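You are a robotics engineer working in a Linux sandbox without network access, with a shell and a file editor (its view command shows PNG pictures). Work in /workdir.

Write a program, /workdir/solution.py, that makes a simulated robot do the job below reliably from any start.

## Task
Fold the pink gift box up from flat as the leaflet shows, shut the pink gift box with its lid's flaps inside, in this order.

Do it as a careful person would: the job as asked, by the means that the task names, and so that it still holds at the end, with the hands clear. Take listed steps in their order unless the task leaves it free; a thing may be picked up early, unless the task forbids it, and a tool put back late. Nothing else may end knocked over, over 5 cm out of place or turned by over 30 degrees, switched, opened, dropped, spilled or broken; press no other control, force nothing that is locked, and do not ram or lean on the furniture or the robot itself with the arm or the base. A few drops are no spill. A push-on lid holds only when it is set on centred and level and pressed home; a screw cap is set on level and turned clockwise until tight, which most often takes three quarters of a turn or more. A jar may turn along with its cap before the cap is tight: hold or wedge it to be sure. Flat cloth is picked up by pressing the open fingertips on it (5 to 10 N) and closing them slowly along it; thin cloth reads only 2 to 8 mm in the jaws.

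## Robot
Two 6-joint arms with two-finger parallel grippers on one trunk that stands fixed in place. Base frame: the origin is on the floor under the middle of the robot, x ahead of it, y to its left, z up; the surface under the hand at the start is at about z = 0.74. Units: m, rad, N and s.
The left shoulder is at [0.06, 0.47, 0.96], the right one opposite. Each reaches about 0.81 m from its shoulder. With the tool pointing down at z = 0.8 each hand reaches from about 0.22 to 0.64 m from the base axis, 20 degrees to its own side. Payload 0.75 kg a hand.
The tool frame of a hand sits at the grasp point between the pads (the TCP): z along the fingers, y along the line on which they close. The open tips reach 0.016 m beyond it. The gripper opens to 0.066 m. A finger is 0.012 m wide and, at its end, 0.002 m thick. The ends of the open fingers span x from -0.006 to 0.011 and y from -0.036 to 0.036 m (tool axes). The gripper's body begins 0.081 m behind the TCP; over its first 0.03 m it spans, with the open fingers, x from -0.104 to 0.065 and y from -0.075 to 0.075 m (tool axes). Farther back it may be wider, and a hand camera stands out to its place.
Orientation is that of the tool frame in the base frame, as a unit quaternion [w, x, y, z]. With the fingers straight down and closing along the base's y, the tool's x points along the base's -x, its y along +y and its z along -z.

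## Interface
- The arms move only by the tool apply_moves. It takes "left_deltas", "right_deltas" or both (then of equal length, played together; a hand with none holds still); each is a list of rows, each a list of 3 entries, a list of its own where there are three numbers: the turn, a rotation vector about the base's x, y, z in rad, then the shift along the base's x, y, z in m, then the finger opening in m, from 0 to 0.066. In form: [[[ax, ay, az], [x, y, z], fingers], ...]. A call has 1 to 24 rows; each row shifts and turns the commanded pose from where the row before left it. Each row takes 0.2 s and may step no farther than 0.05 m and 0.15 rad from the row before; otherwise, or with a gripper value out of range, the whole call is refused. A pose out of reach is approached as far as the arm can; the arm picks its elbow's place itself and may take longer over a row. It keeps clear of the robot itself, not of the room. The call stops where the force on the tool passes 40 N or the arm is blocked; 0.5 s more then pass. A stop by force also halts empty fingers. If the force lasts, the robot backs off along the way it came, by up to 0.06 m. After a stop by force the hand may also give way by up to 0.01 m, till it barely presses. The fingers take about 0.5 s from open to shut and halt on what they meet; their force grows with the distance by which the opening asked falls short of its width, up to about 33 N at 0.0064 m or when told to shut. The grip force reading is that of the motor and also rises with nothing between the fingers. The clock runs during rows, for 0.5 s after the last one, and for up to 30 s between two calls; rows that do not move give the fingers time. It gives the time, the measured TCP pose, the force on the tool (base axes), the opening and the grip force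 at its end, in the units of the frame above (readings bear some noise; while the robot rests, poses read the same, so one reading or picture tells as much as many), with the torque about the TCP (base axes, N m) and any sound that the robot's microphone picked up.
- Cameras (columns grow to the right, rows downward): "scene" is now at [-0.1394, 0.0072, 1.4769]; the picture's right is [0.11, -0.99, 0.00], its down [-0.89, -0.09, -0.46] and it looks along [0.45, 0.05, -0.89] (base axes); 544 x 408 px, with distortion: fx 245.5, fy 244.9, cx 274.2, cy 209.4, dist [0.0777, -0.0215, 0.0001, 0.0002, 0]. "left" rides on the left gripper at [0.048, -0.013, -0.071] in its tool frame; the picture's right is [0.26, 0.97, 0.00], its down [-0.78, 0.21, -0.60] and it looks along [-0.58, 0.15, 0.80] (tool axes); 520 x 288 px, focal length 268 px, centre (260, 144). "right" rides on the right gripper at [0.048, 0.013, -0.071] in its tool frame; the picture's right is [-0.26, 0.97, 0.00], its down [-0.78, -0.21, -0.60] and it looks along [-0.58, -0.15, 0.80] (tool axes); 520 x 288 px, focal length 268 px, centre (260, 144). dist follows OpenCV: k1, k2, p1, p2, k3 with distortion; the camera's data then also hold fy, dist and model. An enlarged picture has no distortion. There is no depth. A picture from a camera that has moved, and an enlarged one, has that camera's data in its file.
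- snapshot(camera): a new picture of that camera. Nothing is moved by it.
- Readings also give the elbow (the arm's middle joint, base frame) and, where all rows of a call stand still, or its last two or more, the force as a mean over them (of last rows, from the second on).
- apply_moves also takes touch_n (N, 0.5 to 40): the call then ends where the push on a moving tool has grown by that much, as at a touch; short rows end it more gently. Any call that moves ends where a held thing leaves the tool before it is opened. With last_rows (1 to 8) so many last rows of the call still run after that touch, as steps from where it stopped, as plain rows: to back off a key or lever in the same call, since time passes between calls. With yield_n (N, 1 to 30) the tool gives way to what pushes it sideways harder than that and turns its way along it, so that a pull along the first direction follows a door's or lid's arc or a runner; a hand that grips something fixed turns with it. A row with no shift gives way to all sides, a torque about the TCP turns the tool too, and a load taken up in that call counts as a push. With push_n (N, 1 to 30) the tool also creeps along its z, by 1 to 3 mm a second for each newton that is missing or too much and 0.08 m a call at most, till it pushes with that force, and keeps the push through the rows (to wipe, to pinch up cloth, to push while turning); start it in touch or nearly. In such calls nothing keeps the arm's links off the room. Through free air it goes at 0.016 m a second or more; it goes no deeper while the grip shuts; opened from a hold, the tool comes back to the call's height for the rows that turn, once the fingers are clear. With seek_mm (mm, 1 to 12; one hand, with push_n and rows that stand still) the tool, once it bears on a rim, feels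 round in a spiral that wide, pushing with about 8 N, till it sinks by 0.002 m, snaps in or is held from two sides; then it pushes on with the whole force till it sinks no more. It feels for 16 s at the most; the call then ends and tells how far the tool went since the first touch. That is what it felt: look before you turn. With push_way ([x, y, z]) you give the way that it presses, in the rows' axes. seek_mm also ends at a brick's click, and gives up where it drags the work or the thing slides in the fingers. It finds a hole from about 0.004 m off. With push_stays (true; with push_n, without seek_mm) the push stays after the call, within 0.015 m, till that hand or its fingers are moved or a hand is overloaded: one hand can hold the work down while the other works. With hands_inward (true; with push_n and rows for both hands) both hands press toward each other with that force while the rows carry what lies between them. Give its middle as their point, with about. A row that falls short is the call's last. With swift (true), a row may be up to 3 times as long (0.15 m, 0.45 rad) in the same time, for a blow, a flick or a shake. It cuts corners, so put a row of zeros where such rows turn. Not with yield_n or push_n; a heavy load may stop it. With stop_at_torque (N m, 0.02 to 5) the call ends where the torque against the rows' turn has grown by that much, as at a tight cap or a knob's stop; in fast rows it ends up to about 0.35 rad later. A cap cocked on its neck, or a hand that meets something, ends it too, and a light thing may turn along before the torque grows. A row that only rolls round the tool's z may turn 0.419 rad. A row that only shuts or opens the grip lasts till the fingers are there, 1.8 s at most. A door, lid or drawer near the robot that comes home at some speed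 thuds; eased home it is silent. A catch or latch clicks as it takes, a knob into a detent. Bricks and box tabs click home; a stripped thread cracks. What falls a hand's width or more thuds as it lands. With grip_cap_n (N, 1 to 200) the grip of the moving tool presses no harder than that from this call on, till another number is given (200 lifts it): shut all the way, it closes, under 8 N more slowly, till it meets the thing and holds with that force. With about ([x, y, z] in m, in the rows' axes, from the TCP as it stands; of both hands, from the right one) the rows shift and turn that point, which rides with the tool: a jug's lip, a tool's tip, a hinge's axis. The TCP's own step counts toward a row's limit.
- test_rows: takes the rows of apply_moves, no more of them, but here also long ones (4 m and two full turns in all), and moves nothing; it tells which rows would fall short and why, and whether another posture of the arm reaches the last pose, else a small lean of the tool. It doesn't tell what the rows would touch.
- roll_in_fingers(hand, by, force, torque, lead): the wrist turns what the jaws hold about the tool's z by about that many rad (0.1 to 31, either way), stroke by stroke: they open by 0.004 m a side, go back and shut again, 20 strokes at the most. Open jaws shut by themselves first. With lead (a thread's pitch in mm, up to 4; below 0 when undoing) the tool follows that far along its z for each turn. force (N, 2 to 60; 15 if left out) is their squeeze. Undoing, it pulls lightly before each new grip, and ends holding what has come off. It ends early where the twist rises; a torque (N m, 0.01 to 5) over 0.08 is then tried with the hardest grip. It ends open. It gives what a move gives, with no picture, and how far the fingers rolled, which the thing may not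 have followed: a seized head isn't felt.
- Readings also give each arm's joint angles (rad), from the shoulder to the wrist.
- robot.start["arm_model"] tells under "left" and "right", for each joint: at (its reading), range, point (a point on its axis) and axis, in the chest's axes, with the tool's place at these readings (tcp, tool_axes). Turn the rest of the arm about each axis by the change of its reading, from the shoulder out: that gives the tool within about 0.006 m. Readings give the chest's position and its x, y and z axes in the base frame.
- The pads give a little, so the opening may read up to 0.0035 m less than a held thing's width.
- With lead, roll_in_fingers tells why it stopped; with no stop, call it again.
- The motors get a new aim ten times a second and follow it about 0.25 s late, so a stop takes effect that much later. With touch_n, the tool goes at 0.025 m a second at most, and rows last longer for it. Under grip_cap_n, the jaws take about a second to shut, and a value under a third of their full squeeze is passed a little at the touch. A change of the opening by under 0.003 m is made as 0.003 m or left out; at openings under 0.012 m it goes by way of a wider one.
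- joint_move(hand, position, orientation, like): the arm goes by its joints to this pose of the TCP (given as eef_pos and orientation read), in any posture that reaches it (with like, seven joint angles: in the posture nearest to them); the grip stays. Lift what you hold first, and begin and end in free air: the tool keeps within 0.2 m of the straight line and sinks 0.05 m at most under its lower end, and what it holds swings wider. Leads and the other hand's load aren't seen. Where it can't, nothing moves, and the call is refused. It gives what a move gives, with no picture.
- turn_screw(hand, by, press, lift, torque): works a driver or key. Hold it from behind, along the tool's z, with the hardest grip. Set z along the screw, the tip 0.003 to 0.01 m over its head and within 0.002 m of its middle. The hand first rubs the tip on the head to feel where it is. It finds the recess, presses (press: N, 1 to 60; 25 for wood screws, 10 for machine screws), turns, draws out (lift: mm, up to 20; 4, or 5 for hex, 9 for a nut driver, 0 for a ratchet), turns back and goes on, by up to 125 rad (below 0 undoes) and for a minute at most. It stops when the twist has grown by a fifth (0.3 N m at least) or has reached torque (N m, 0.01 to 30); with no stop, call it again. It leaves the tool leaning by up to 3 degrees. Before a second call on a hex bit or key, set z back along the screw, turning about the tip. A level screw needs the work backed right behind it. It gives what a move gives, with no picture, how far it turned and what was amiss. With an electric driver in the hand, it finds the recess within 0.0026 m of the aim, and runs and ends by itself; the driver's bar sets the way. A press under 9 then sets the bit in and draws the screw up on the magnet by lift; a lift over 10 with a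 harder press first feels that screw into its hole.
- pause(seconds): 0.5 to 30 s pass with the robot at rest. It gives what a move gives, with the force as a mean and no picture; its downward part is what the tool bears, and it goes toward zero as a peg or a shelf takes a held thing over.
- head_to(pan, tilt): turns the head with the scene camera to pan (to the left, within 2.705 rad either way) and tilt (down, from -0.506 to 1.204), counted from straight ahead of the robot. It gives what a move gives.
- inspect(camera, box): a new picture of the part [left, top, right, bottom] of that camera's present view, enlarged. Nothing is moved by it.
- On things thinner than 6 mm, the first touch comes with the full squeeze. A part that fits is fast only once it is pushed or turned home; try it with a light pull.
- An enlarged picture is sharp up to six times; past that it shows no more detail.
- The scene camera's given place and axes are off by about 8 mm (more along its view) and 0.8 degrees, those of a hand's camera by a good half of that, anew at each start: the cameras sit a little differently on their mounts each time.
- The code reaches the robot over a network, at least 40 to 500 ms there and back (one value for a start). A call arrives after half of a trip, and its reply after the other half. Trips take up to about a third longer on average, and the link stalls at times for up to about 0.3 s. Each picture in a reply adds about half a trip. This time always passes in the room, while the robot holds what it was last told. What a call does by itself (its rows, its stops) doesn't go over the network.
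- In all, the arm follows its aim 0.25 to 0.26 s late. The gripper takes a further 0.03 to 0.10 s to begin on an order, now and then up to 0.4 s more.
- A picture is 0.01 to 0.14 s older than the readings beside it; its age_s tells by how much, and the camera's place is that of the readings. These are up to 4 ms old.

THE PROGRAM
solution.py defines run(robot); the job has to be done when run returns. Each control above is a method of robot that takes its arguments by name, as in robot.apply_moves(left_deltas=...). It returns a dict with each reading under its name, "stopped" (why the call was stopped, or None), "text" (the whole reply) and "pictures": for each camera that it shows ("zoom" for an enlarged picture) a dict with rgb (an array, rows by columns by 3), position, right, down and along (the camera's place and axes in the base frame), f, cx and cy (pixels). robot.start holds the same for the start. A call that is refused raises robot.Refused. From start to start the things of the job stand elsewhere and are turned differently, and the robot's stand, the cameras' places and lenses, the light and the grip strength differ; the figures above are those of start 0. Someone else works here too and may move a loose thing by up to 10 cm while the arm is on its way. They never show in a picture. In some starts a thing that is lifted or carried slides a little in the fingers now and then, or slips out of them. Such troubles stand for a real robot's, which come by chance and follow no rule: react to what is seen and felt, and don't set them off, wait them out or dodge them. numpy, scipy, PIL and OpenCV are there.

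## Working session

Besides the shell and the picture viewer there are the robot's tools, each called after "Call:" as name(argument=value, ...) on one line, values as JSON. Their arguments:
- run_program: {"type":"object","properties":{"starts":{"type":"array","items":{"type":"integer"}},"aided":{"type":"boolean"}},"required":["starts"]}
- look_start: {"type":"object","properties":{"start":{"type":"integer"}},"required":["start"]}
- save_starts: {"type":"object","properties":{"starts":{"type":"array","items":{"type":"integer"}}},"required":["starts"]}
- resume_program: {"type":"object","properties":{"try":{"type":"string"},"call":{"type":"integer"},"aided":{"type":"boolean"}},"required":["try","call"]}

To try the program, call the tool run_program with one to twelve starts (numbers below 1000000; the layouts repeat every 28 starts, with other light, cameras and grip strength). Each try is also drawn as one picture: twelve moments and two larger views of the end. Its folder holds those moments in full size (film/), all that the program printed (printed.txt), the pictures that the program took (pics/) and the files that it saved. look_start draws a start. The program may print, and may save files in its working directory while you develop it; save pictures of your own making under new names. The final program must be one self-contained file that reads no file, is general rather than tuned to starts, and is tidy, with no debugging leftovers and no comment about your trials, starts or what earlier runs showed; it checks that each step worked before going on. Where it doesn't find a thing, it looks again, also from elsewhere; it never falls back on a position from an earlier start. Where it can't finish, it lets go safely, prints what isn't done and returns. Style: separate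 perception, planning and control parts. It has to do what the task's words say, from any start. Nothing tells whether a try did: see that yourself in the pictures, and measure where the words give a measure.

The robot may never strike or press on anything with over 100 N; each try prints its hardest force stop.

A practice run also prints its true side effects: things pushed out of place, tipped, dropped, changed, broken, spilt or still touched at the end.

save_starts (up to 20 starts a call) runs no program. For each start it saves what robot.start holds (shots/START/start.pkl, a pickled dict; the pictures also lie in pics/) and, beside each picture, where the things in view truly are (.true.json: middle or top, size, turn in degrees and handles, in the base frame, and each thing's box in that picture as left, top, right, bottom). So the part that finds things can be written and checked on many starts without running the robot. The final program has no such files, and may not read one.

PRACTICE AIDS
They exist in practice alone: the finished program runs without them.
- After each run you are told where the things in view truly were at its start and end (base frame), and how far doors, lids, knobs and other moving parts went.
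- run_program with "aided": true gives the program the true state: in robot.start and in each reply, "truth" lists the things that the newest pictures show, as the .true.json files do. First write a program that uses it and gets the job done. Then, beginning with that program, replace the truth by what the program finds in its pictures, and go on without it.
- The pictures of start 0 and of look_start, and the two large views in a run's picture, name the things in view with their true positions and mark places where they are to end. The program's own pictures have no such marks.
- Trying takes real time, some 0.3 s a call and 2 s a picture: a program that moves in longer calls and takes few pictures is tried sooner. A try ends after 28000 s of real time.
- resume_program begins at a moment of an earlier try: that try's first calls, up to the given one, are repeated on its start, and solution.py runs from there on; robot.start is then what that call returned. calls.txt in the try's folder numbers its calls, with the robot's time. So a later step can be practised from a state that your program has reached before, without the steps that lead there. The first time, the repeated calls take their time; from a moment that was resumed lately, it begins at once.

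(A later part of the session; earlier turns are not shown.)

Call:
run_program(starts=[9,10,11,12,13,14,15,16], aided=true)

```text
start 9: the program ran to its end; ended at 1137 s after 537 calls; force stops 0; side effects: none; picture: runs/072_start9/film.png
truly, at the start (base frame, m): pink gift box middle [0.452, -0.016, 0.741], turned -9.0 degrees; pink gift box left lid wing middle [0.379, 0.191, 0.741], turned to 0.0 degrees (shut 90.0, open 0.0); pink gift box left back ear middle [0.355, 0.097, 0.741], turned to 0.0 degrees (shut 90.0, open 0.0); pink gift box lid middle [0.48, 0.173, 0.741], turned to 0.0 degrees (shut 90.0, open 0.0); pink gift box inner wall middle [0.43, -0.162, 0.741], turned to 0.0 degrees (shut 90.0, open 0.0); pink gift box wall top middle [0.433, -0.138, 0.741], turned to -0.0 degrees (shut 90.0, open 0.0); pink gift box front wall middle [0.437, -0.113, 0.741], turned to -0.0 degrees (shut 90.0, open 0.0); pink gift box left front ear middle [0.325, -0.098, 0.741], turned to 0.0 degrees (shut 90.0, open 0.0); pink gift box lid flap middle [0.494, 0.261, 0.741], turned to 0.0 degrees (shut 90.0, open 0.0); pink gift box back wall middle [0.466, 0.081, 0.741], turned to -0.0 degrees (shut 90.0, open 0.0); pink gift box left side middle [0.34, 0.001, 0.741], turned to 0.0 degrees (shut 90.0, open 0.0); pink gift box right front ear middle [0.548, -0.132, 0.741], turned to -0.0 degrees (shut 90.0, open 0.0); pink gift box right lid wing middle [0.583, 0.16, 0.741], turned to 0.0 degrees (shut 90.0, open 0.0); pink gift box right back ear middle [0.578, 0.064, 0.741], turned to 0.0 degrees (shut 90.0, open 0.0); pink gift box right side middle [0.564, -0.033, 0.741], turned to 0.0 degrees (shut 90.0, open 0.0); leaflet middle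 [0.741, 0.02, 0.873], turned -90.0 degrees
truly, at the end (base frame, m): pink gift box middle [0.417, -0.002, 0.741], turned -1.0 degrees; pink gift box wall top middle [0.416, -0.075, 0.784], turned to 93.5 degrees (shut 90.0, open 0.0); pink gift box front wall middle [0.415, -0.078, 0.763], turned to 89.3 degrees (shut 90.0, open 0.0); pink gift box lid flap middle [0.416, -0.067, 0.768], turned to 86.7 degrees (shut 90.0, open 0.0); pink gift box inner wall middle [0.416, -0.071, 0.763], turned to 85.5 degrees (shut 90.0, open 0.0); pink gift box back wall middle [0.419, 0.076, 0.763], turned to 87.1 degrees (shut 90.0, open 0.0); pink gift box left back ear middle [0.352, 0.073, 0.763], turned to 89.3 degrees (shut 90.0, open 0.0); pink gift box lid middle [0.417, 0.006, 0.785], turned to 92.7 degrees (shut 90.0, open 0.0); pink gift box left lid wing middle [0.333, 0.005, 0.769], turned to 100.0 degrees (shut 90.0, open 0.0); pink gift box left side middle [0.326, 0.0, 0.763], turned to 89.6 degrees (shut 90.0, open 0.0); pink gift box right lid wing middle [0.501, 0.001, 0.769], turned to 100.4 degrees (shut 90.0, open 0.0); pink gift box right side middle [0.509, -0.004, 0.763], turned to 89.5 degrees (shut 90.0, open 0.0); blue vent cap middle [0.495, 0.56, 0.748], turned -90.0 degrees; refill bottle middle [0.585, 0.56, 0.767], turned -90.0 degrees; leaflet middle [0.741, 0.02, 0.873], turned -90.0 degrees
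truly, parts that move: pink gift box left lid wing turns from 90 (shut) to 0 (open) degrees: 0 at the start, -1.5 to 172 on the way, 100 at the end; pink gift box left back ear turns from 90 (shut) to 0 (open) degrees: 0 at the start, -1.4 to 152.9 on the way, 89.3 at the end; pink gift box lid turns from 90 (shut) to 0 (open) degrees: 0 at the start, -1.9 to 92.7 on the way, 92.7 at the end; pink gift box inner wall turns from 90 (shut) to 0 (open) degrees: 0 at the start, 0 to 111.4 on the way, 85.5 at the end; pink gift box wall top turns from 90 (shut) to 0 (open) degrees: -0 at the start, -0.2 to 98.6 on the way, 93.5 at the end; pink gift box front wall turns from 90 (shut) to 0 (open) degrees: -0 at the start, -3.1 to 91.4 on the way, 89.3 at the end; pink gift box left front ear turns from 90 (shut) to 0 (open) degrees: 0 at the start, -1.3 to 152 on the way, 89.5 at the end; pink gift box lid flap turns from 90 (shut) to 0 (open) degrees: 0 at the start, 0 to 132.3 on the way, 86.7 at the end

start 10: the program ran to its end; ended at 1292 s after 638 calls; force stops 0; side effects: none; picture: runs/072_start10/film.png
truly, at the start (base frame, m): pink gift box middle [0.463, -0.047, 0.741], turned 21.0 degrees; pink gift box left lid wing middle [0.298, 0.098, 0.741], turned to 0.0 degrees (shut 90.0, open 0.0); pink gift box lid middle [0.396, 0.132, 0.741], turned to 0.0 degrees (shut 90.0, open 0.0); pink gift box left back ear middle [0.323, 0.005, 0.741], turned to 0.0 degrees (shut 90.0, open 0.0); pink gift box back wall middle [0.429, 0.045, 0.741], turned to -0.0 degrees (shut 90.0, open 0.0); pink gift box lid flap middle [0.364, 0.215, 0.741], turned to 0.0 degrees (shut 90.0, open 0.0); pink gift box left side middle [0.357, -0.087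, 0.741], turned to 0.0 degrees (shut 90.0, open 0.0); pink gift box right lid wing middle [0.491, 0.171, 0.741], turned to 0.0 degrees (shut 90.0, open 0.0); pink gift box right back ear middle [0.534, 0.084, 0.741], turned to 0.0 degrees (shut 90.0, open 0.0); pink gift box right side middle [0.569, -0.007, 0.741], turned to 0.0 degrees (shut 90.0, open 0.0); pink gift box left front ear middle [0.393, -0.181, 0.741], turned to -0.0 degrees (shut 90.0, open 0.0); pink gift box front wall middle [0.498, -0.139, 0.741], turned to -0.0 degrees (shut 90.0, open 0.0); pink gift box wall top middle [0.507, -0.162, 0.741], turned to 0.0 degrees (shut 90.0, open 0.0); pink gift box inner wall middle [0.515, -0.185, 0.741], turned to 0.0 degrees (shut 90.0, open 0.0); pink gift box right front ear middle [0.604, -0.101, 0.741], turned to 0.0 degrees (shut 90.0, open 0.0); leaflet middle [0.744, 0.035, 0.873], turned -92.0 degrees
truly, at the end (base frame, m): pink gift box middle [0.422, 0.002, 0.741], turned -2.0 degrees; pink gift box wall top middle [0.419, -0.071, 0.784], turned to 92.0 degrees (shut 90.0, open 0.0); pink gift box lid flap middle [0.419, -0.063, 0.775], turned to 88.5 degrees (shut 90.0, open 0.0); pink gift box front wall middle [0.418, -0.074, 0.763], turned to 89.3 degrees (shut 90.0, open 0.0); pink gift box inner wall middle [0.419, -0.067, 0.763], turned to 87.0 degrees (shut 90.0, open 0.0); pink gift box left back ear middle [0.357, 0.079, 0.763], turned to 89.3 degrees (shut 90.0, open 0.0); pink gift box back wall middle [0.425, 0.08, 0.763], turned to 86.9 degrees (shut 90.0, open 0.0); pink gift box lid middle [0.422, 0.01, 0.788], turned to 90.2 degrees (shut 90.0, open 0.0); pink gift box left lid wing middle [0.337, 0.01, 0.772], turned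 to 99.1 degrees (shut 90.0, open 0.0); pink gift box left side middle [0.33, 0.006, 0.763], turned to 89.4 degrees (shut 90.0, open 0.0); pink gift box right lid wing middle [0.506, 0.003, 0.772], turned to 99.9 degrees (shut 90.0, open 0.0); pink gift box right side middle [0.513, -0.001, 0.763], turned to 89.4 degrees (shut 90.0, open 0.0); blue vent cap middle [0.495, 0.56, 0.748], turned -90.0 degrees; refill bottle middle [0.585, 0.56, 0.767], turned -90.0 degrees; leaflet middle [0.744, 0.035, 0.873], turned -92.0 degrees
truly, parts that move: pink gift box left lid wing turns from 90 (shut) to 0 (open) degrees: 0 at the start, -1.5 to 172 on the way, 99.1 at the end; pink gift box lid turns from 90 (shut) to 0 (open) degrees: 0 at the start, -1.8 to 90.3 on the way, 90.2 at the end; pink gift box left back ear turns from 90 (shut) to 0 (open) degrees: 0 at the start, -0.6 to 154.1 on the way, 89.3 at the end; pink gift box back wall turns from 90 (shut) to 0 (open) degrees: -0 at the start, -2.4 to 90.6 on the way, 86.9 at the end; pink gift box lid flap turns from 90 (shut) to 0 (open) degrees: 0 at the start, 0 to 134.9 on the way, 88.5 at the end; pink gift box left side turns from 90 (shut) to 0 (open) degrees: 0 at the start, 0 to 134.6 on the way, 89.4 at the end; pink gift box right lid wing turns from 90 (shut) to 0 (open) degrees: 0 at the start, -0.1 to 172 on the way, 99.9 at the end; pink gift box right back ear turns from 90 (shut) to 0 (open) degrees: 0 at the start, 0 to 148.3 on the way, 89.3 at the end
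While raising the sides: a pose is out of reach.

start 11: the program ran to its end; ended at 217 s after 135 calls; force stops 0; side effects: none; picture: runs/072_start11/film.png
truly, at the start (base frame, m): pink gift box middle [0.431, -0.038, 0.741], turned 9.0 degrees; pink gift box inner wall middle [0.454, -0.184, 0.741], turned to 0.0 degrees (shut 90.0, open 0.0); pink gift box left lid wing middle [0.299, 0.137, 0.741], turned to 0.0 degrees (shut 90.0, open 0.0); pink gift box wall top middle [0.45, -0.16, 0.741], turned to -0.0 degrees (shut 90.0, open 0.0); pink gift box left back ear middle [0.304, 0.041, 0.741], turned to 0.0 degrees (shut 90.0, open 0.0); pink gift box lid middle [0.401, 0.151, 0.741], turned to 0.0 degrees (shut 90.0, open 0.0); pink gift box back wall middle [0.416, 0.059, 0.741], turned to -0.0 degrees (shut 90.0, open 0.0); pink gift box front wall middle [0.446, -0.136, 0.741], turned to -0.0 degrees (shut 90.0, open 0.0); pink gift box left front ear middle [0.335, -0.155, 0.741], turned to -0.0 degrees (shut 90.0, open 0.0); pink gift box lid flap middle [0.388, 0.238, 0.741], turned to 0.0 degrees (shut 90.0, open 0.0); pink gift box left side middle [0.319, -0.056, 0.741], turned to 0.0 degrees (shut 90.0, open 0.0); pink gift box right front ear middle [0.558, -0.12, 0.741], turned to -0.0 degrees (shut 90.0, open 0.0); pink gift box right lid wing middle [0.503, 0.169, 0.741], turned to 0.0 degrees (shut 90.0, open 0.0); pink gift box right back ear middle [0.527, 0.075, 0.741], turned to 0.0 degrees (shut 90.0, open 0.0); pink gift box right side middle [0.543, -0.021, 0.741], turned to 0.0 degrees (shut 90.0, open 0.0); leaflet middle [0.698, 0.027, 0.873], turned -90.0 degrees
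truly, at the end (base frame, m): pink gift box middle [0.364, 0.003, 0.741], turned 0.0 degrees; pink gift box lid middle [0.363, 0.195, 0.742], turned to -0.0 degrees (shut 90.0, open 0.0); pink gift box inner wall middle [0.364, -0.144, 0.742], turned to -0.0 degrees (shut 90.0, open 0.0); pink gift box lid flap middle [0.363, 0.283, 0.742], turned to 0.3 degrees (shut 90.0, open 0.0); pink gift box wall top middle [0.364, -0.12, 0.742], turned to -0.0 degrees (shut 90.0, open 0.0); pink gift box right lid wing middle [0.467, 0.198, 0.742], turned to 0.2 degrees (shut 90.0, open 0.0); pink gift box front wall middle [0.364, -0.095, 0.742], turned to 0.0 degrees (shut 90.0, open 0.0); pink gift box back wall middle [0.364, 0.102, 0.742], turned to 0.0 degrees (shut 90.0, open 0.0); pink gift box left lid wing middle [0.26, 0.197, 0.742], turned to 0.2 degrees (shut 90.0, open 0.0); pink gift box right front ear middle [0.477, -0.097, 0.742], turned to 0.0 degrees (shut 90.0, open 0.0); pink gift box right back ear middle [0.477, 0.101, 0.742], turned to 0.3 degrees (shut 90.0, open 0.0); pink gift box left front ear middle [0.251, -0.097, 0.742], turned to 0.2 degrees (shut 90.0, open 0.0); pink gift box left back ear middle [0.251, 0.101, 0.742], turned to 0.1 degrees (shut 90.0, open 0.0); pink gift box right side middle [0.477, 0.004, 0.742], turned to 0.2 degrees (shut 90.0, open 0.0); pink gift box left side middle [0.251, 0.003, 0.742], turned to 0.2 degrees (shut 90.0, open 0.0); leaflet middle [0.698, 0.027, 0.873], turned -90.0 degrees
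truly, parts that move: pink gift box inner wall turns from 90 (shut) to 0 (open) degrees: 0 at the start, 0 to 0 on the way, -0 at the end; pink gift box left lid wing turns from 90 (shut) to 0 (open) degrees: 0 at the start, 0 to 0.2 on the way, 0.2 at the end; pink gift box wall top turns from 90 (shut) to 0 (open) degrees: -0 at the start, -0 to -0 on the way, -0 at the end; pink gift box left back ear turns from 90 (shut) to 0 (open) degrees: 0 at the start, 0 to 0.1 on the way, 0.1 at the end; pink gift box lid turns from 90 (shut) to 0 (open) degrees: 0 at the start, 0 to 0 on the way, -0 at the end; pink gift box back wall turns from 90 (shut) to 0 (open) degrees: -0 at the start, -0 to 0.1 on the way, 0 at the end; pink gift box front wall turns from 90 (shut) to 0 (open) degrees: -0 at the start, -0 to -0 on the way, 0 at the end; pink gift box left front ear turns from 90 (shut) to 0 (open) degrees: -0 at the start, -0 to 0.2 on the way, 0.2 at the end
While raising the sides: a move was stopped in row 8 (right hand): the arm was blocked (arm near the robot's body); the commanded pose is now the measured one.
While raising the sides: the fingers missed the card.
While raising the sides: the fingers missed the card.
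While raising the sides: the fingers missed the card.

start 12: the program ran to its end; ended at 969 s after 564 calls; force stops 0; side effects: none; picture: runs/072_start12/film.png
truly, at the start (base frame, m): pink gift box middle [0.474, -0.043, 0.741], turned 18.0 degrees; pink gift box left front ear middle [0.399, -0.174, 0.741], turned to -0.0 degrees (shut 90.0, open 0.0); pink gift box left side middle [0.367, -0.079, 0.741], turned to 0.0 degrees (shut 90.0, open 0.0); pink gift box left lid wing middle [0.315, 0.108, 0.741], turned to 0.0 degrees (shut 90.0, open 0.0); pink gift box front wall middle [0.505, -0.137, 0.741], turned to -0.0 degrees (shut 90.0, open 0.0); pink gift box wall top middle [0.513, -0.16, 0.741], turned to 0.0 degrees (shut 90.0, open 0.0); pink gift box inner wall middle [0.521, -0.183, 0.741], turned to 0.0 degrees (shut 90.0, open 0.0); pink gift box left back ear middle [0.336, 0.014, 0.741], turned to 0.0 degrees (shut 90.0, open 0.0); pink gift box lid middle [0.414, 0.138, 0.741], turned to 0.0 degrees (shut 90.0, open 0.0); pink gift box back wall middle [0.443, 0.05, 0.741], turned to -0.0 degrees (shut 90.0, open 0.0); pink gift box lid flap middle [0.386, 0.222, 0.741], turned to 0.0 degrees (shut 90.0, open 0.0); pink gift box right lid wing middle [0.511, 0.173, 0.741], turned to 0.0 degrees (shut 90.0, open 0.0); pink gift box right back ear middle [0.551, 0.085, 0.741], turned to 0.0 degrees (shut 90.0, open 0.0); pink gift box right front ear middle [0.613, -0.103, 0.741], turned to 0.0 degrees (shut 90.0, open 0.0); pink gift box right side middle [0.582, -0.008, 0.741], turned to 0.0 degrees (shut 90.0, open 0.0); leaflet middle [0.744, 0.044, 0.873], turned -88.0 degrees
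truly, at the end (base frame, m): pink gift box middle [0.414, 0.017, 0.741], turned 0.0 degrees; pink gift box wall top middle [0.414, -0.057, 0.785], turned to 89.4 degrees (shut 90.0, open 0.0); pink gift box front wall middle [0.415, -0.06, 0.763], turned to 89.3 degrees (shut 90.0, open 0.0); pink gift box left front ear middle [0.35, -0.057, 0.763], turned to 89.5 degrees (shut 90.0, open 0.0); pink gift box inner wall middle [0.414, -0.053, 0.763], turned to 89.7 degrees (shut 90.0, open 0.0); pink gift box lid flap middle [0.414, -0.048, 0.767], turned to 86.4 degrees (shut 90.0, open 0.0); pink gift box back wall middle [0.414, 0.095, 0.763], turned to 87.1 degrees (shut 90.0, open 0.0); pink gift box left back ear middle [0.346, 0.09, 0.763], turned to 89.3 degrees (shut 90.0, open 0.0); pink gift box lid middle [0.414, 0.024, 0.784], turned to 93.1 degrees (shut 90.0, open 0.0); pink gift box left lid wing middle [0.329, 0.021, 0.768], turned to 98.3 degrees (shut 90.0, open 0.0); pink gift box left side middle [0.322, 0.016, 0.763], turned to 89.1 degrees (shut 90.0, open 0.0); pink gift box right lid wing middle [0.498, 0.022, 0.768], turned to 99.3 degrees (shut 90.0, open 0.0); pink gift box right side middle [0.506, 0.017, 0.763], turned to 89.1 degrees (shut 90.0, open 0.0); blue vent cap middle [0.495, 0.56, 0.748], turned -90.0 degrees; refill bottle middle [0.585, 0.56, 0.767], turned -90.0 degrees; leaflet middle [0.744, 0.044, 0.873], turned -88.0 degrees
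truly, parts that move: pink gift box left front ear turns from 90 (shut) to 0 (open) degrees: -0 at the start, -1 to 154.9 on the way, 89.5 at the end; pink gift box left side turns from 90 (shut) to 0 (open) degrees: 0 at the start, 0 to 135.1 on the way, 89.1 at the end; pink gift box left lid wing turns from 90 (shut) to 0 (open) degrees: 0 at the start, -1.3 to 172 on the way, 98.3 at the end; pink gift box front wall turns from 90 (shut) to 0 (open) degrees: -0 at the start, -4.4 to 91.6 on the way, 89.3 at the end; pink gift box wall top turns from 90 (shut) to 0 (open) degrees: 0 at the start, -0.1 to 98.7 on the way, 89.4 at the end; pink gift box inner wall turns from 90 (shut) to 0 (open) degrees: 0 at the start, 0 to 111 on the way, 89.7 at the end; pink gift box left back ear turns from 90 (shut) to 0 (open) degrees: 0 at the start, -1.1 to 153.7 on the way, 89.3 at the end; pink gift box lid turns from 90 (shut) to 0 (open) degrees: 0 at the start, -3 to 93.1 on the way, 93.1 at the end

start 13: the program ran to its end; ended at 1030 s after 590 calls; force stops 4, the hardest at 41 N; side effects: none; picture: runs/072_start13/film.png
truly, at the start (base frame, m): pink gift box middle [0.454, -0.03, 0.741], turned 18.0 degrees; pink gift box left lid wing middle [0.296, 0.123, 0.741], turned to 0.0 degrees (shut 90.0, open 0.0); pink gift box left back ear middle [0.316, 0.028, 0.741], turned to 0.0 degrees (shut 90.0, open 0.0); pink gift box lid middle [0.395, 0.152, 0.741], turned to 0.0 degrees (shut 90.0, open 0.0); pink gift box back wall middle [0.423, 0.064, 0.741], turned to -0.0 degrees (shut 90.0, open 0.0); pink gift box lid flap middle [0.368, 0.237, 0.741], turned to 0.0 degrees (shut 90.0, open 0.0); pink gift box left side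 middle [0.346, -0.065, 0.741], turned to 0.0 degrees (shut 90.0, open 0.0); pink gift box right lid wing middle [0.492, 0.187, 0.741], turned to 0.0 degrees (shut 90.0, open 0.0); pink gift box right back ear middle [0.531, 0.098, 0.741], turned to 0.0 degrees (shut 90.0, open 0.0); pink gift box left front ear middle [0.377, -0.16, 0.741], turned to -0.0 degrees (shut 90.0, open 0.0); pink gift box right side middle [0.561, 0.005, 0.741], turned to 0.0 degrees (shut 90.0, open 0.0); pink gift box front wall middle [0.484, -0.123, 0.741], turned to -0.0 degrees (shut 90.0, open 0.0); pink gift box wall top middle [0.491, -0.147, 0.741], turned to 0.0 degrees (shut 90.0, open 0.0); pink gift box inner wall middle [0.499, -0.17, 0.741], turned to 0.0 degrees (shut 90.0, open 0.0); pink gift box right front ear middle [0.592, -0.09, 0.741], turned to 0.0 degrees (shut 90.0, open 0.0); leaflet middle [0.745, 0.05, 0.873], turned -91.0 degrees
truly, at the end (base frame, m): pink gift box middle [0.383, 0.068, 0.741], turned -2.0 degrees; pink gift box lid flap middle [0.391, 0.287, 0.871], turned to 56.8 degrees (shut 90.0, open 0.0); pink gift box lid middle [0.389, 0.237, 0.805], turned to 22.8 degrees (shut 90.0, open 0.0); pink gift box left lid wing middle [0.304, 0.232, 0.819], turned to 98.8 degrees (shut 90.0, open 0.0); pink gift box right lid wing middle [0.473, 0.225, 0.819], turned to 99.4 degrees (shut 90.0, open 0.0); pink gift box wall top middle [0.38, -0.005, 0.786], turned to 71.7 degrees (shut 90.0, open 0.0); pink gift box front wall middle [0.38, -0.008, 0.763], turned to 89.7 degrees (shut 90.0, open 0.0); pink gift box inner wall middle [0.38, -0.001, 0.765], turned to 106.8 degrees (shut 90.0, open 0.0); pink gift box right front ear middle [0.445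, -0.008, 0.764], turned to 89.6 degrees (shut 90.0, open 0.0); pink gift box left front ear middle [0.315, -0.003, 0.763], turned to 89.6 degrees (shut 90.0, open 0.0); pink gift box back wall middle [0.386, 0.165, 0.749], turned to 20.2 degrees (shut 90.0, open 0.0); pink gift box left back ear middle [0.318, 0.147, 0.763], turned to 83.4 degrees (shut 90.0, open 0.0); pink gift box right back ear middle [0.454, 0.143, 0.764], turned to 80.2 degrees (shut 90.0, open 0.0); pink gift box right side middle [0.475, 0.065, 0.763], turned to 88.2 degrees (shut 90.0, open 0.0); blue vent cap middle [0.495, 0.56, 0.748], turned -90.0 degrees; pink gift box left side middle [0.291, 0.072, 0.763], turned to 89.1 degrees (shut 90.0, open 0.0)
truly, parts that move: pink gift box left lid wing turns from 90 (shut) to 0 (open) degrees: 0 at the start, -1.5 to 172 on the way, 98.8 at the end; pink gift box left back ear turns from 90 (shut) to 0 (open) degrees: 0 at the start, -1.4 to 153 on the way, 83.4 at the end; pink gift box lid turns from 90 (shut) to 0 (open) degrees: 0 at the start, -1.9 to 64.9 on the way, 22.8 at the end; pink gift box back wall turns from 90 (shut) to 0 (open) degrees: -0 at the start, -3.2 to 53.6 on the way, 20.2 at the end; pink gift box lid flap turns from 90 (shut) to 0 (open) degrees: 0 at the start, 0 to 117.9 on the way, 56.8 at the end; pink gift box left side turns from 90 (shut) to 0 (open) degrees: 0 at the start, 0 to 135.4 on the way, 89.1 at the end; pink gift box right lid wing turns from 90 (shut) to 0 (open) degrees: 0 at the start, -0.1 to 172 on the way, 99.4 at the end; pink gift box right back ear turns from 90 (shut) to 0 (open) degrees: 0 at the start, 0 to 146.6 on the way, 80.2 at the end
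While raising the back wall: a move was stopped in row 21 (left hand): the force on the tool passed its limit at 40 N.
While raising the back wall: a move was stopped in row 22 (left hand): the force on the tool passed its limit at 41 N.
While raising the back wall: a move was stopped in row 22 (left hand): the force on the tool passed its limit at 40 N.
While raising the back wall: a move was stopped in row 22 (left hand): the force on the tool passed its limit at 40 N.

start 14: the program ran to its end; ended at 1234 s after 667 calls; force stops 0; side effects: none; picture: runs/072_start14/film.png
truly, at the start (base frame, m): pink gift box middle [0.463, -0.054, 0.741], turned 3.0 degrees; pink gift box left back ear middle [0.344, 0.037, 0.741], turned to 0.0 degrees (shut 90.0, open 0.0); pink gift box left lid wing middle [0.349, 0.134, 0.741], turned to 0.0 degrees (shut 90.0, open 0.0); pink gift box back wall middle [0.457, 0.044, 0.741], turned to -0.0 degrees (shut 90.0, open 0.0); pink gift box lid middle [0.452, 0.137, 0.741], turned to 0.0 degrees (shut 90.0, open 0.0); pink gift box left side middle [0.35, -0.06, 0.741], turned to 0.0 degrees (shut 90.0, open 0.0); pink gift box lid flap middle [0.447, 0.225, 0.741], turned to 0.0 degrees (shut 90.0, open 0.0); pink gift box left front ear middle [0.355, -0.16, 0.741], turned to -0.0 degrees (shut 90.0, open 0.0); pink gift box right lid wing middle [0.555, 0.146, 0.741], turned to 0.0 degrees (shut 90.0, open 0.0); pink gift box right back ear middle [0.57, 0.05, 0.741], turned to 0.0 degrees (shut 90.0, open 0.0); pink gift box wall top middle [0.469, -0.177, 0.741], turned to -0.0 degrees (shut 90.0, open 0.0); pink gift box front wall middle [0.468, -0.152, 0.741], turned to -0.0 degrees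 (shut 90.0, open 0.0); pink gift box inner wall middle [0.471, -0.201, 0.741], turned to 0.0 degrees (shut 90.0, open 0.0); pink gift box right side middle [0.576, -0.048, 0.741], turned to 0.0 degrees (shut 90.0, open 0.0); pink gift box right front ear middle [0.581, -0.148, 0.741], turned to -0.0 degrees (shut 90.0, open 0.0); leaflet middle [0.741, 0.016, 0.873], turned -88.0 degrees
truly, at the end (base frame, m): pink gift box middle [0.408, 0.003, 0.741], turned -5.0 degrees; pink gift box wall top middle [0.402, -0.07, 0.784], turned to 93.9 degrees (shut 90.0, open 0.0); pink gift box front wall middle [0.402, -0.073, 0.763], turned to 89.3 degrees (shut 90.0, open 0.0); pink gift box inner wall middle [0.403, -0.066, 0.763], turned to 85.1 degrees (shut 90.0, open 0.0); pink gift box lid flap middle [0.403, -0.062, 0.766], turned to 86.1 degrees (shut 90.0, open 0.0); pink gift box left front ear middle [0.338, -0.065, 0.763], turned to 89.5 degrees (shut 90.0, open 0.0); pink gift box back wall middle [0.415, 0.081, 0.763], turned to 87.1 degrees (shut 90.0, open 0.0); pink gift box left back ear middle [0.347, 0.082, 0.763], turned to 89.3 degrees (shut 90.0, open 0.0); pink gift box lid middle [0.409, 0.01, 0.784], turned to 93.4 degrees (shut 90.0, open 0.0); pink gift box left lid wing middle [0.324, 0.014, 0.768], turned to 98.1 degrees (shut 90.0, open 0.0); pink gift box left side middle [0.317, 0.011, 0.763], turned to 89.8 degrees (shut 90.0, open 0.0); pink gift box right lid wing middle [0.493, 0.001, 0.768], turned to 98.9 degrees (shut 90.0, open 0.0); pink gift box right side middle [0.5, -0.004, 0.763], turned to 89.8 degrees (shut 90.0, open 0.0); blue vent cap middle [0.495, 0.56, 0.748], turned -90.0 degrees; refill bottle middle [0.585,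 0.56, 0.767], turned -90.0 degrees; leaflet middle [0.741, 0.016, 0.873], turned -88.0 degrees
truly, parts that move: pink gift box left back ear turns from 90 (shut) to 0 (open) degrees: 0 at the start, -1 to 153 on the way, 89.3 at the end; pink gift box left lid wing turns from 90 (shut) to 0 (open) degrees: 0 at the start, -1.5 to 172 on the way, 98.1 at the end; pink gift box back wall turns from 90 (shut) to 0 (open) degrees: -0 at the start, -4.4 to 90.6 on the way, 87.1 at the end; pink gift box lid turns from 90 (shut) to 0 (open) degrees: 0 at the start, -1.8 to 95 on the way, 93.4 at the end; pink gift box left side turns from 90 (shut) to 0 (open) degrees: 0 at the start, 0 to 135.1 on the way, 89.8 at the end; pink gift box lid flap turns from 90 (shut) to 0 (open) degrees: 0 at the start, 0 to 136.5 on the way, 86.1 at the end; pink gift box left front ear turns from 90 (shut) to 0 (open) degrees: -0 at the start, -1 to 154.5 on the way, 89.5 at the end; pink gift box right lid wing turns from 90 (shut) to 0 (open) degrees: 0 at the start, -0.1 to 172 on the way, 98.9 at the end
While shutting the lid: the box has moved.
While shutting the lid: the lid does not stand over the box.

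start 15: the program ran to its end; ended at 1717 s after 780 calls; force stops 3, the hardest at 41 N; side effects: none; picture: runs/072_start15/film.png
truly, at the start (base frame, m): pink gift box middle [0.469, -0.045, 0.741], turned 12.0 degrees; pink gift box left front ear middle [0.379, -0.166, 0.741], turned to -0.0 degrees (shut 90.0, open 0.0); pink gift box left side middle [0.358, -0.068, 0.741], turned to 0.0 degrees (shut 90.0, open 0.0); pink gift box wall top middle [0.494, -0.165, 0.741], turned to 0.0 degrees (shut 90.0, open 0.0); pink gift box front wall middle [0.489, -0.141, 0.741], turned to -0.0 degrees (shut 90.0, open 0.0); pink gift box inner wall middle [0.499, -0.189, 0.741], turned to 0.0 degrees (shut 90.0, open 0.0); pink gift box left lid wing middle [0.329, 0.124, 0.741], turned to 0.0 degrees (shut 90.0, open 0.0); pink gift box left back ear middle [0.339, 0.028, 0.741], turned to 0.0 degrees (shut 90.0, open 0.0); pink gift box lid middle [0.43, 0.143, 0.741], turned to 0.0 degrees (shut 90.0, open 0.0); pink gift box lid flap middle [0.413, 0.229, 0.741], turned to 0.0 degrees (shut 90.0, open 0.0); pink gift box back wall middle [0.449, 0.051, 0.741], turned to -0.0 degrees (shut 90.0, open 0.0); pink gift box right front ear middle [0.6, -0.12, 0.741], turned to -0.0 degrees (shut 90.0, open 0.0); pink gift box right side middle [0.58, -0.022, 0.741], turned to 0.0 degrees (shut 90.0, open 0.0); pink gift box right lid wing middle [0.531, 0.166, 0.741], turned to 0.0 degrees (shut 90.0, open 0.0); pink gift box right back ear middle [0.56, 0.074, 0.741], turned to 0.0 degrees (shut 90.0, open 0.0); leaflet middle [0.74, 0.032, 0.873], turned -89.0 degrees
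truly, at the end (base frame, m): pink gift box middle [0.419, 0.012, 0.741], turned 4.0 degrees; pink gift box wall top middle [0.423, -0.062, 0.784], turned to 91.4 degrees (shut 90.0, open 0.0); pink gift box front wall middle [0.424, -0.065, 0.763], turned to 89.3 degrees (shut 90.0, open 0.0); pink gift box lid flap middle [0.423, -0.053, 0.769], turned to 87.0 degrees (shut 90.0, open 0.0); pink gift box inner wall middle [0.423, -0.058, 0.763], turned to 87.7 degrees (shut 90.0, open 0.0); pink gift box back wall middle [0.414, 0.089, 0.763], turned to 87.1 degrees (shut 90.0, open 0.0); pink gift box left back ear middle [0.347, 0.081, 0.763], turned to 89.3 degrees (shut 90.0, open 0.0); pink gift box lid middle [0.418, 0.019, 0.785], turned to 92.3 degrees (shut 90.0, open 0.0); pink gift box left lid wing middle [0.334, 0.01, 0.769], turned to 99.2 degrees (shut 90.0, open 0.0); pink gift box left side middle [0.327, 0.006, 0.763], turned to 89.4 degrees (shut 90.0, open 0.0); pink gift box right lid wing middle [0.502, 0.021, 0.769], turned to 99.4 degrees (shut 90.0, open 0.0); pink gift box right side middle [0.51, 0.018, 0.763], turned to 89.4 degrees (shut 90.0, open 0.0); blue vent cap middle [0.495, 0.56, 0.748], turned -90.0 degrees; refill bottle middle [0.585, 0.56, 0.767], turned -90.0 degrees; leaflet middle [0.74, 0.032, 0.873], turned -89.0 degrees
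truly, parts that move: pink gift box left front ear turns from 90 (shut) to 0 (open) degrees: -0 at the start, -1.1 to 153.8 on the way, 89.5 at the end; pink gift box left side turns from 90 (shut) to 0 (open) degrees: 0 at the start, 0 to 135.2 on the way, 89.4 at the end; pink gift box wall top turns from 90 (shut) to 0 (open) degrees: 0 at the start, -0.2 to 98.1 on the way, 91.4 at the end; pink gift box front wall turns from 90 (shut) to 0 (open) degrees: -0 at the start, -2.9 to 91.3 on the way, 89.3 at the end; pink gift box inner wall turns from 90 (shut) to 0 (open) degrees: 0 at the start, 0 to 112.2 on the way, 87.7 at the end; pink gift box left lid wing turns from 90 (shut) to 0 (open) degrees: 0 at the start, -1.5 to 172 on the way, 99.2 at the end; pink gift box left back ear turns from 90 (shut) to 0 (open) degrees: 0 at the start, -1.2 to 152.5 on the way, 89.3 at the end; pink gift box lid turns from 90 (shut) to 0 (open) degrees: 0 at the start, -1.9 to 93 on the way, 92.3 at the end
While raising the back wall: a move was stopped in row 21 (left hand): the force on the tool passed its limit at 41 N.
While raising the back wall: a move was stopped in row 21 (left hand): the force on the tool passed its limit at 40 N.
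While raising the back wall: a move was stopped in row 21 (left hand): the force on the tool passed its limit at 40 N.
While shutting the lid: the box is not in sight.

start 16: the program ran to its end; ended at 904 s after 541 calls; force stops 0; side effects: none; picture: runs/072_start16/film.png
truly, at the start (base frame, m): pink gift box middle [0.443, -0.013, 0.741], turned -8.0 degrees; pink gift box left back ear middle [0.345, 0.099, 0.741], turned to 0.0 degrees (shut 90.0, open 0.0); pink gift box left lid wing middle [0.367, 0.193, 0.741], turned to 0.0 degrees (shut 90.0, open 0.0); pink gift box left side middle [0.331, 0.002, 0.741], turned to 0.0 degrees (shut 90.0, open 0.0); pink gift box back wall middle [0.457, 0.084, 0.741], turned to -0.0 degrees (shut 90.0, open 0.0); pink gift box left front ear middle [0.318, -0.097, 0.741], turned to 0.0 degrees (shut 90.0, open 0.0); pink gift box lid middle [0.469, 0.176, 0.741], turned to 0.0 degrees (shut 90.0, open 0.0); pink gift box inner wall middle [0.423, -0.159, 0.741], turned to -0.0 degrees (shut 90.0, open 0.0); pink gift box wall top middle [0.427, -0.135, 0.741], turned to -0.0 degrees (shut 90.0, open 0.0); pink gift box front wall middle [0.43, -0.11, 0.741], turned to -0.0 degrees (shut 90.0, open 0.0); pink gift box lid flap middle [0.481, 0.264, 0.741], turned to 0.0 degrees (shut 90.0, open 0.0); pink gift box right lid wing middle [0.572, 0.165, 0.741], turned to 0.0 degrees (shut 90.0, open 0.0); pink gift box right back ear middle [0.568, 0.068, 0.741], turned to 0.0 degrees (shut 90.0, open 0.0); pink gift box right front ear middle [0.542, -0.128, 0.741], turned to -0.0 degrees (shut 90.0, open 0.0); pink gift box right side middle [0.555, -0.028, 0.741], turned to 0.0 degrees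 (shut 90.0, open 0.0)
truly, at the end (base frame, m): pink gift box middle [0.416, 0.002, 0.741], turned -2.0 degrees; pink gift box wall top middle [0.413, -0.071, 0.784], turned to 92.3 degrees (shut 90.0, open 0.0); pink gift box front wall middle [0.413, -0.075, 0.763], turned to 89.3 degrees (shut 90.0, open 0.0); pink gift box left front ear middle [0.349, -0.069, 0.763], turned to 89.5 degrees (shut 90.0, open 0.0); pink gift box inner wall middle [0.413, -0.067, 0.763], turned to 86.8 degrees (shut 90.0, open 0.0); pink gift box lid flap middle [0.413, -0.063, 0.766], turned to 86.2 degrees (shut 90.0, open 0.0); pink gift box back wall middle [0.419, 0.08, 0.763], turned to 87.1 degrees (shut 90.0, open 0.0); pink gift box left back ear middle [0.352, 0.078, 0.763], turned to 89.3 degrees (shut 90.0, open 0.0); pink gift box lid middle [0.416, 0.009, 0.784], turned to 93.3 degrees (shut 90.0, open 0.0); pink gift box left lid wing middle [0.331, 0.01, 0.768], turned to 97.9 degrees (shut 90.0, open 0.0); pink gift box left side middle [0.324, 0.006, 0.763], turned to 89.3 degrees (shut 90.0, open 0.0); pink gift box right lid wing middle [0.5, 0.003, 0.768], turned to 99.5 degrees (shut 90.0, open 0.0); pink gift box right side middle [0.508, -0.001, 0.763], turned to 89.3 degrees (shut 90.0, open 0.0); blue vent cap middle [0.495, 0.56, 0.748], turned -90.0 degrees; leaflet middle [0.732, -0.028, 0.873], turned -92.0 degrees; refill bottle middle [0.585, 0.56, 0.767], turned -90.0 degrees
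truly, parts that move: pink gift box left back ear turns from 90 (shut) to 0 (open) degrees: 0 at the start, -1.1 to 152.4 on the way, 89.3 at the end; pink gift box left lid wing turns from 90 (shut) to 0 (open) degrees: 0 at the start, -1.3 to 172 on the way, 97.9 at the end; pink gift box left side turns from 90 (shut) to 0 (open) degrees: 0 at the start, 0 to 135.1 on the way, 89.3 at the end; pink gift box back wall turns from 90 (shut) to 0 (open) degrees: -0 at the start, -1.2 to 90.6 on the way, 87.1 at the end; pink gift box left front ear turns from 90 (shut) to 0 (open) degrees: 0 at the start, -1 to 151.5 on the way, 89.5 at the end; pink gift box lid turns from 90 (shut) to 0 (open) degrees: 0 at the start, -1.7 to 93.3 on the way, 93.3 at the end; pink gift box inner wall turns from 90 (shut) to 0 (open) degrees: -0 at the start, -0 to 110.4 on the way, 86.8 at the end; pink gift box wall top turns from 90 (shut) to 0 (open) degrees: -0 at the start, -0.3 to 98.3 on the way, 92.3 at the end
```

```bash
cd /workdir && dev/o 72 11 | cut -c1-220; dev/o 72 10 | grep -v '^[0-9]*   \.' | cut -c1-200;  dev/o 72 10 | sed -n '/== shutting/,$p' | cut -c1-220
```

```text
#### runs/072_start11
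0 == finding the box t=0
45 cal [-0.8  0.1  0.1  2.7  0.1 -0.7] [-0.3 -0.1  0.1  1.2 -0.1  0. ] edge 268 430 -37
49  seen 431 -38 9.1  
49 == raising the sides t=94
68 !! stopped in row 8 (right hand): the arm was blocked (arm near the robot's body); the commanded pose is now the measured one
68 MISHAP a move was stopped in row 8 (right hand): the arm was blocked (arm near the robot's body); the commanded pose is now the measured one
69   . 366 4 0 L[16 48 4]e[ 1 -2 1]w0 F[-107 -53  46]e[0 0 0]w66
75  seen 366 3 0.3  
75 == raising the sides t=130
81 !! right hand : row 8 (row 8: the arm would meet the robot's body; short by 0.005 m and 0.0 rad)
83 !! right hand : row 1 (row 1: the arm would meet the robot's body; short by 0.018 m and 0.035 rad)
84 !! right hand : row 1 (row 1: the arm would meet the robot's body; short by 0.041 m and 0.035 rad)
85 !! right hand : row 1 (row 1: the arm would meet the robot's body; short by 0.045 m and 0.035 rad)
86 !! right hand : row 1 (row 1: the arm would meet the robot's body; short by 0.041 m and 0.035 rad)
87 !! right hand : row 1 (row 1: the arm would meet the robot's body; short by 0.046 m and 0.07 rad)
87 MISHAP the fingers missed the card
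88   . 366 4 0 L[11 48 4]e[-4 -2 1]w0 F[-108 -57  35]e[-12 -7 16]w66
89 !! right hand : row 1 (row 1: the arm would meet the robot's body; short by 0.025 m and 0.07 rad)
95  seen 364 4 0.3  
95 == raising the sides t=157
103 !! right hand : row 1 (row 1: the arm would meet the robot's body; short by 0.022 m and 0.035 rad)
104 !! right hand : row 1 (row 1: the arm would meet the robot's body; short by 0.046 m and 0.017 rad)
105 !! right hand : row 1 (row 1: the arm would meet the robot's body; short by 0.024 m and 0.017 rad)
106 !! right hand : row 1 (row 1: the arm would meet the robot's body; short by 0.018 m and 0.017 rad)
107 !! right hand : row 1 (row 1: the arm would meet the robot's body; short by 0.044 m and 0.07 rad)
107 MISHAP the fingers missed the card
108   . 364 4 0 L[10 46 4]e[-4 -4 1]w0 F[-103 -59  36]e[-7 -9 17]w66
109 !! right hand : row 1 (row 1: the arm would meet the robot's body; short by 0.021 m and 0.07 rad)
115  seen 364 3 0.0  
115 == raising the sides t=186
121 !! right hand : row 8 (row 8: the arm would meet the robot's body; short by 0.006 m and 0.0 rad)
123 !! right hand : row 1 (row 1: the arm would meet the robot's body; short by 0.019 m and 0.035 rad)
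124 !! right hand : row 1 (row 1: the arm would meet the robot's body; short by 0.044 m and 0.017 rad)
125 !! right hand : row 1 (row 1: the arm would meet the robot's body; short by 0.05 m and 0.017 rad)
126 !! right hand : row 1 (row 1: the arm would meet the robot's body; short by 0.018 m and 0.017 rad)
127 !! right hand : row 1 (row 1: the arm would meet the robot's body; short by 0.045 m and 0.052 rad)
127 MISHAP the fingers missed the card
128   . 364 3 0 L[10 45 4]e[-5 -5 1]w0 F[-105 -59  34]e[-9 -9 15]w66
129 !! right hand : row 1 (row 1: the arm would meet the robot's body; short by 0.022 m and 0.052 rad)
135  seen 364 3 0.3  
135 == raising the sides t=216
135 UNDONE raising the sides
135 end t=216
#### runs/072_start10
0 == finding the box t=0
45 cal [ 0.4 -0.5  0.4 -0.4 -0.8  0.2] [-0.4 -0.3  0.1  1.9 -1.3 -0.2] edge 324 468 -44
49  seen 463 -47 20.5  
49 == raising the sides t=103
101 MISHAP a pose is out of reach
108  seen 438 6 3.1   NS=51 FS=19
108 == raising the near side t=197
142  seen 422 4 0.6   NS=74
142 == raising the far side t=263
176  seen 391 52 -1.3   FS=73
176 == turning in the far back ear t=332
196  seen 390 51 -1.6   FBE=82
196 == turning in the near back ear t=372
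218  seen 390 51 -1.3   NBE=85
218 == turning in the far front ear t=419
250  seen 389 -50 1.3   FFE=82
250 == turning in the near front ear t=477
273  seen 388 -49 1.3   NFE=84
273 == raising the front wall t=526
305  seen 427 -39 1.3   WT=1(saw 6) FW=41
305 == rolling the front wall in t=585
345 !! heard: click, click
353  seen 431 -35 3.5   NFE=90 IW=98(saw 90) WT=81(saw 90) FW=89 NS=89 FFE=90 FS=90
353 == raising the wings t=689
396  seen 412 -200 2.2   FW=26 IW=98(saw 90) WT=81(saw 90) NW=74
396 == raising the far wing t=795
430  seen 386 -157 -0.3   FW=72 IW=98(saw 90) WT=81(saw 90)
430 == setting the near wing t=864
448  seen 386 -158 0.0   IW=98(saw 90) WT=81(saw 89) NW=100
448 == setting the far wing t=894
466  seen 384 -157 0.0   FW=101 IW=98(saw 90) WT=81(saw 89)
466 == raising the lid's flap t=925
500  seen 350 -93 -0.3   flap=64 IW=98(saw 90) WT=81(saw 89)
500 == raising the back wall t=991
529  seen 380 74 -0.3   IW=98(saw 90) WT=81(saw 89) BW=34
529 == shutting the lid t=1054
567  seen 416 10 -0.9   lid=60 IW=86 WT=93 BW=90 FBE=90(saw 82) NBE=90(saw 85)
591  seen 417 5 -1.9   flap=87 lid=81 BW=86 FBE=89(saw 83) NBE=89(saw 85)
591 == shutting the lid t=1185
614  seen 421 21 -1.6   flap=72 lid=68 FBE=89(saw 83) NBE=89(saw 85)
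638  seen 422 2 -2.2   flap=88 lid=90 FBE=89(saw 83) NBE=89(saw 85)
638 == end t=1290
638 UNDONE None
638 end t=1290
529 == shutting the lid t=1054
535   . shut_o 377 74 -1 L[-96 20 18]e[-4 0 -1]w2
553   . swing_ 417 15 0 lid=4 IW=87 WT=92 BW=76 FBE=88 NBE=88 L[ 2 107 65]e[ 2 1 -2]w66 F[ -0 -59 48]e[-0 -1 5]w0
555   . swing_ 417 15 0 lid=24 IW=87 WT=92 BW=91 FBE=90 NBE=90 L[ 4 68 58]e[ 4 1 -1]w66 F[ -1 -59 48]e[-0 -2 5]w0
557   . swing_ 417 15 0 lid=64 IW=86 WT=93 BW=91 FBE=90 NBE=90 L[ 4 51 49]e[ 4 -1 1]w66 F[ -0 -58 47]e[-0 -1 4]w0
559   . swing_ 417 15 0 lid=64 IW=86 WT=93 BW=91 FBE=90 NBE=90 L[ 4 51 50]e[ 4 -1 1]w66 F[ -0 -58 47]e[-0 -1 4]w0
567  seen 416 10 -0.9   lid=60 IW=86 WT=93 BW=90 FBE=90(saw 82) NBE=90(saw 85)
573   . tuck_f 417 6 -1 flap=67 lid=65 L[ 4 57 53]e[ 5 -1 5]w66 F[ 2 -58 92]e[ 2 -1 1]w44
575   . tuck_f 415 8 -1 flap=95 lid=66 L[-1 51 54]e[ 0 -7 6]w66 F[ -2 -47 92]e[-2 5 4]w36
577   . tuck_f 414 4 -1 flap=122 lid=67 BW=85 L[-1 49 55]e[ 0 -9 7]w66 F[ -2 -40 93]e[-2 8 6]w29
579   . tuck_f 414 4 -1 flap=124 lid=81 BW=86 L[-1 49 55]e[ 0 -10  7]w66 F[ -3 -47 63]e[-3 7 5]w30
581   . tuck_f 419 9 -2 flap=87 lid=81 BW=86 L[ 0 57 45]e[ 1 -1 -3]w66 F[ 3 -63 71]e[ 3 9 10]w53
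583   . tuck_f 420 9 -2 flap=87 lid=81 BW=86 L[-0 57 45]e[ 1 -1 -4]w66 F[ 3 -62 71]e[ 3 11 29]w52
586   . tuck_f 418 6 -2 flap=87 lid=81 BW=86 L[ 7 117 126]e[ 7 -1 2]w66 F[ 1 -66 72]e[ 1 7 10]w52
591  seen 417 5 -1.9   flap=87 lid=81 BW=86 FBE=89(saw 83) NBE=89(saw 85)
591 == shutting the lid t=1185
602   . swing_ 421 24 -2 flap=72 lid=47 BW=53 FBE=86 NBE=86 L[ -1 105 68]e[-1 -1 1]w66 F[ -3 -80 44]e[ 0 -5 1]w0
604   . swing_ 421 24 -2 flap=72 lid=51 BW=81 L[ 1 68 56]e[ 1 2 -2]w66 F[ -3 -80 44]e[ 0 -5 1]w0
606   . swing_ 421 24 -2 flap=72 lid=66 BW=91 L[ 1 52 48]e[ 1 -1 -0]w66 F[ -3 -79 44]e[ 0 -4 1]w0
608   . swing_ 421 24 -2 flap=72 lid=66 BW=89 L[ 1 53 49]e[1 1 1]w66 F[ -3 -79 44]e[ 0 -4 1]w0
614  seen 421 21 -1.6   flap=72 lid=68 FBE=89(saw 83) NBE=89(saw 85)
620   . tuck_f 423 17 -1 lid=73 L[ 1 58 54]e[2 1 5]w66 F[ 2 -53 89]e[ 2 -0 0]w41
622   . tuck_f 420 15 -2 flap=102 lid=71 L[-1 52 56]e[-0 -6 8]w66 F[ -3 -44 90]e[-3 6 2]w35
624   . tuck_f 417 10 -3 flap=132 L[-3 48 57]e[ -2 -10  9]w66 F[ -6 -35 93]e[-6 9 6]w27
626   . tuck_f 416 9 -3 flap=135 lid=80 L[-5 45 58]e[ -4 -12 10]w66 F[ -8 -42 62]e[-8 9 3]w30
628   . tuck_f 422 2 -2 flap=92 lid=83 L[ 2 58 47]e[ 3 0 -1]w66 F[ -1 -65 63]e[-1 4 2]w52
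630   . tuck_f 421 2 -2 flap=89 lid=90 L[ 1 58 46]e[ 2 1 -2]w66 F[ -2 -67 49]e[-2 3 8]w52
633   . tuck_f 422 2 -2 flap=88 lid=90 F[ -2 -66 62]e[-2 4 0]w52
638  seen 422 2 -2.2   flap=88 lid=90 FBE=89(saw 83) NBE=89(saw 85)
638 == end t=1290
638 UNDONE None
638 end t=1290
```

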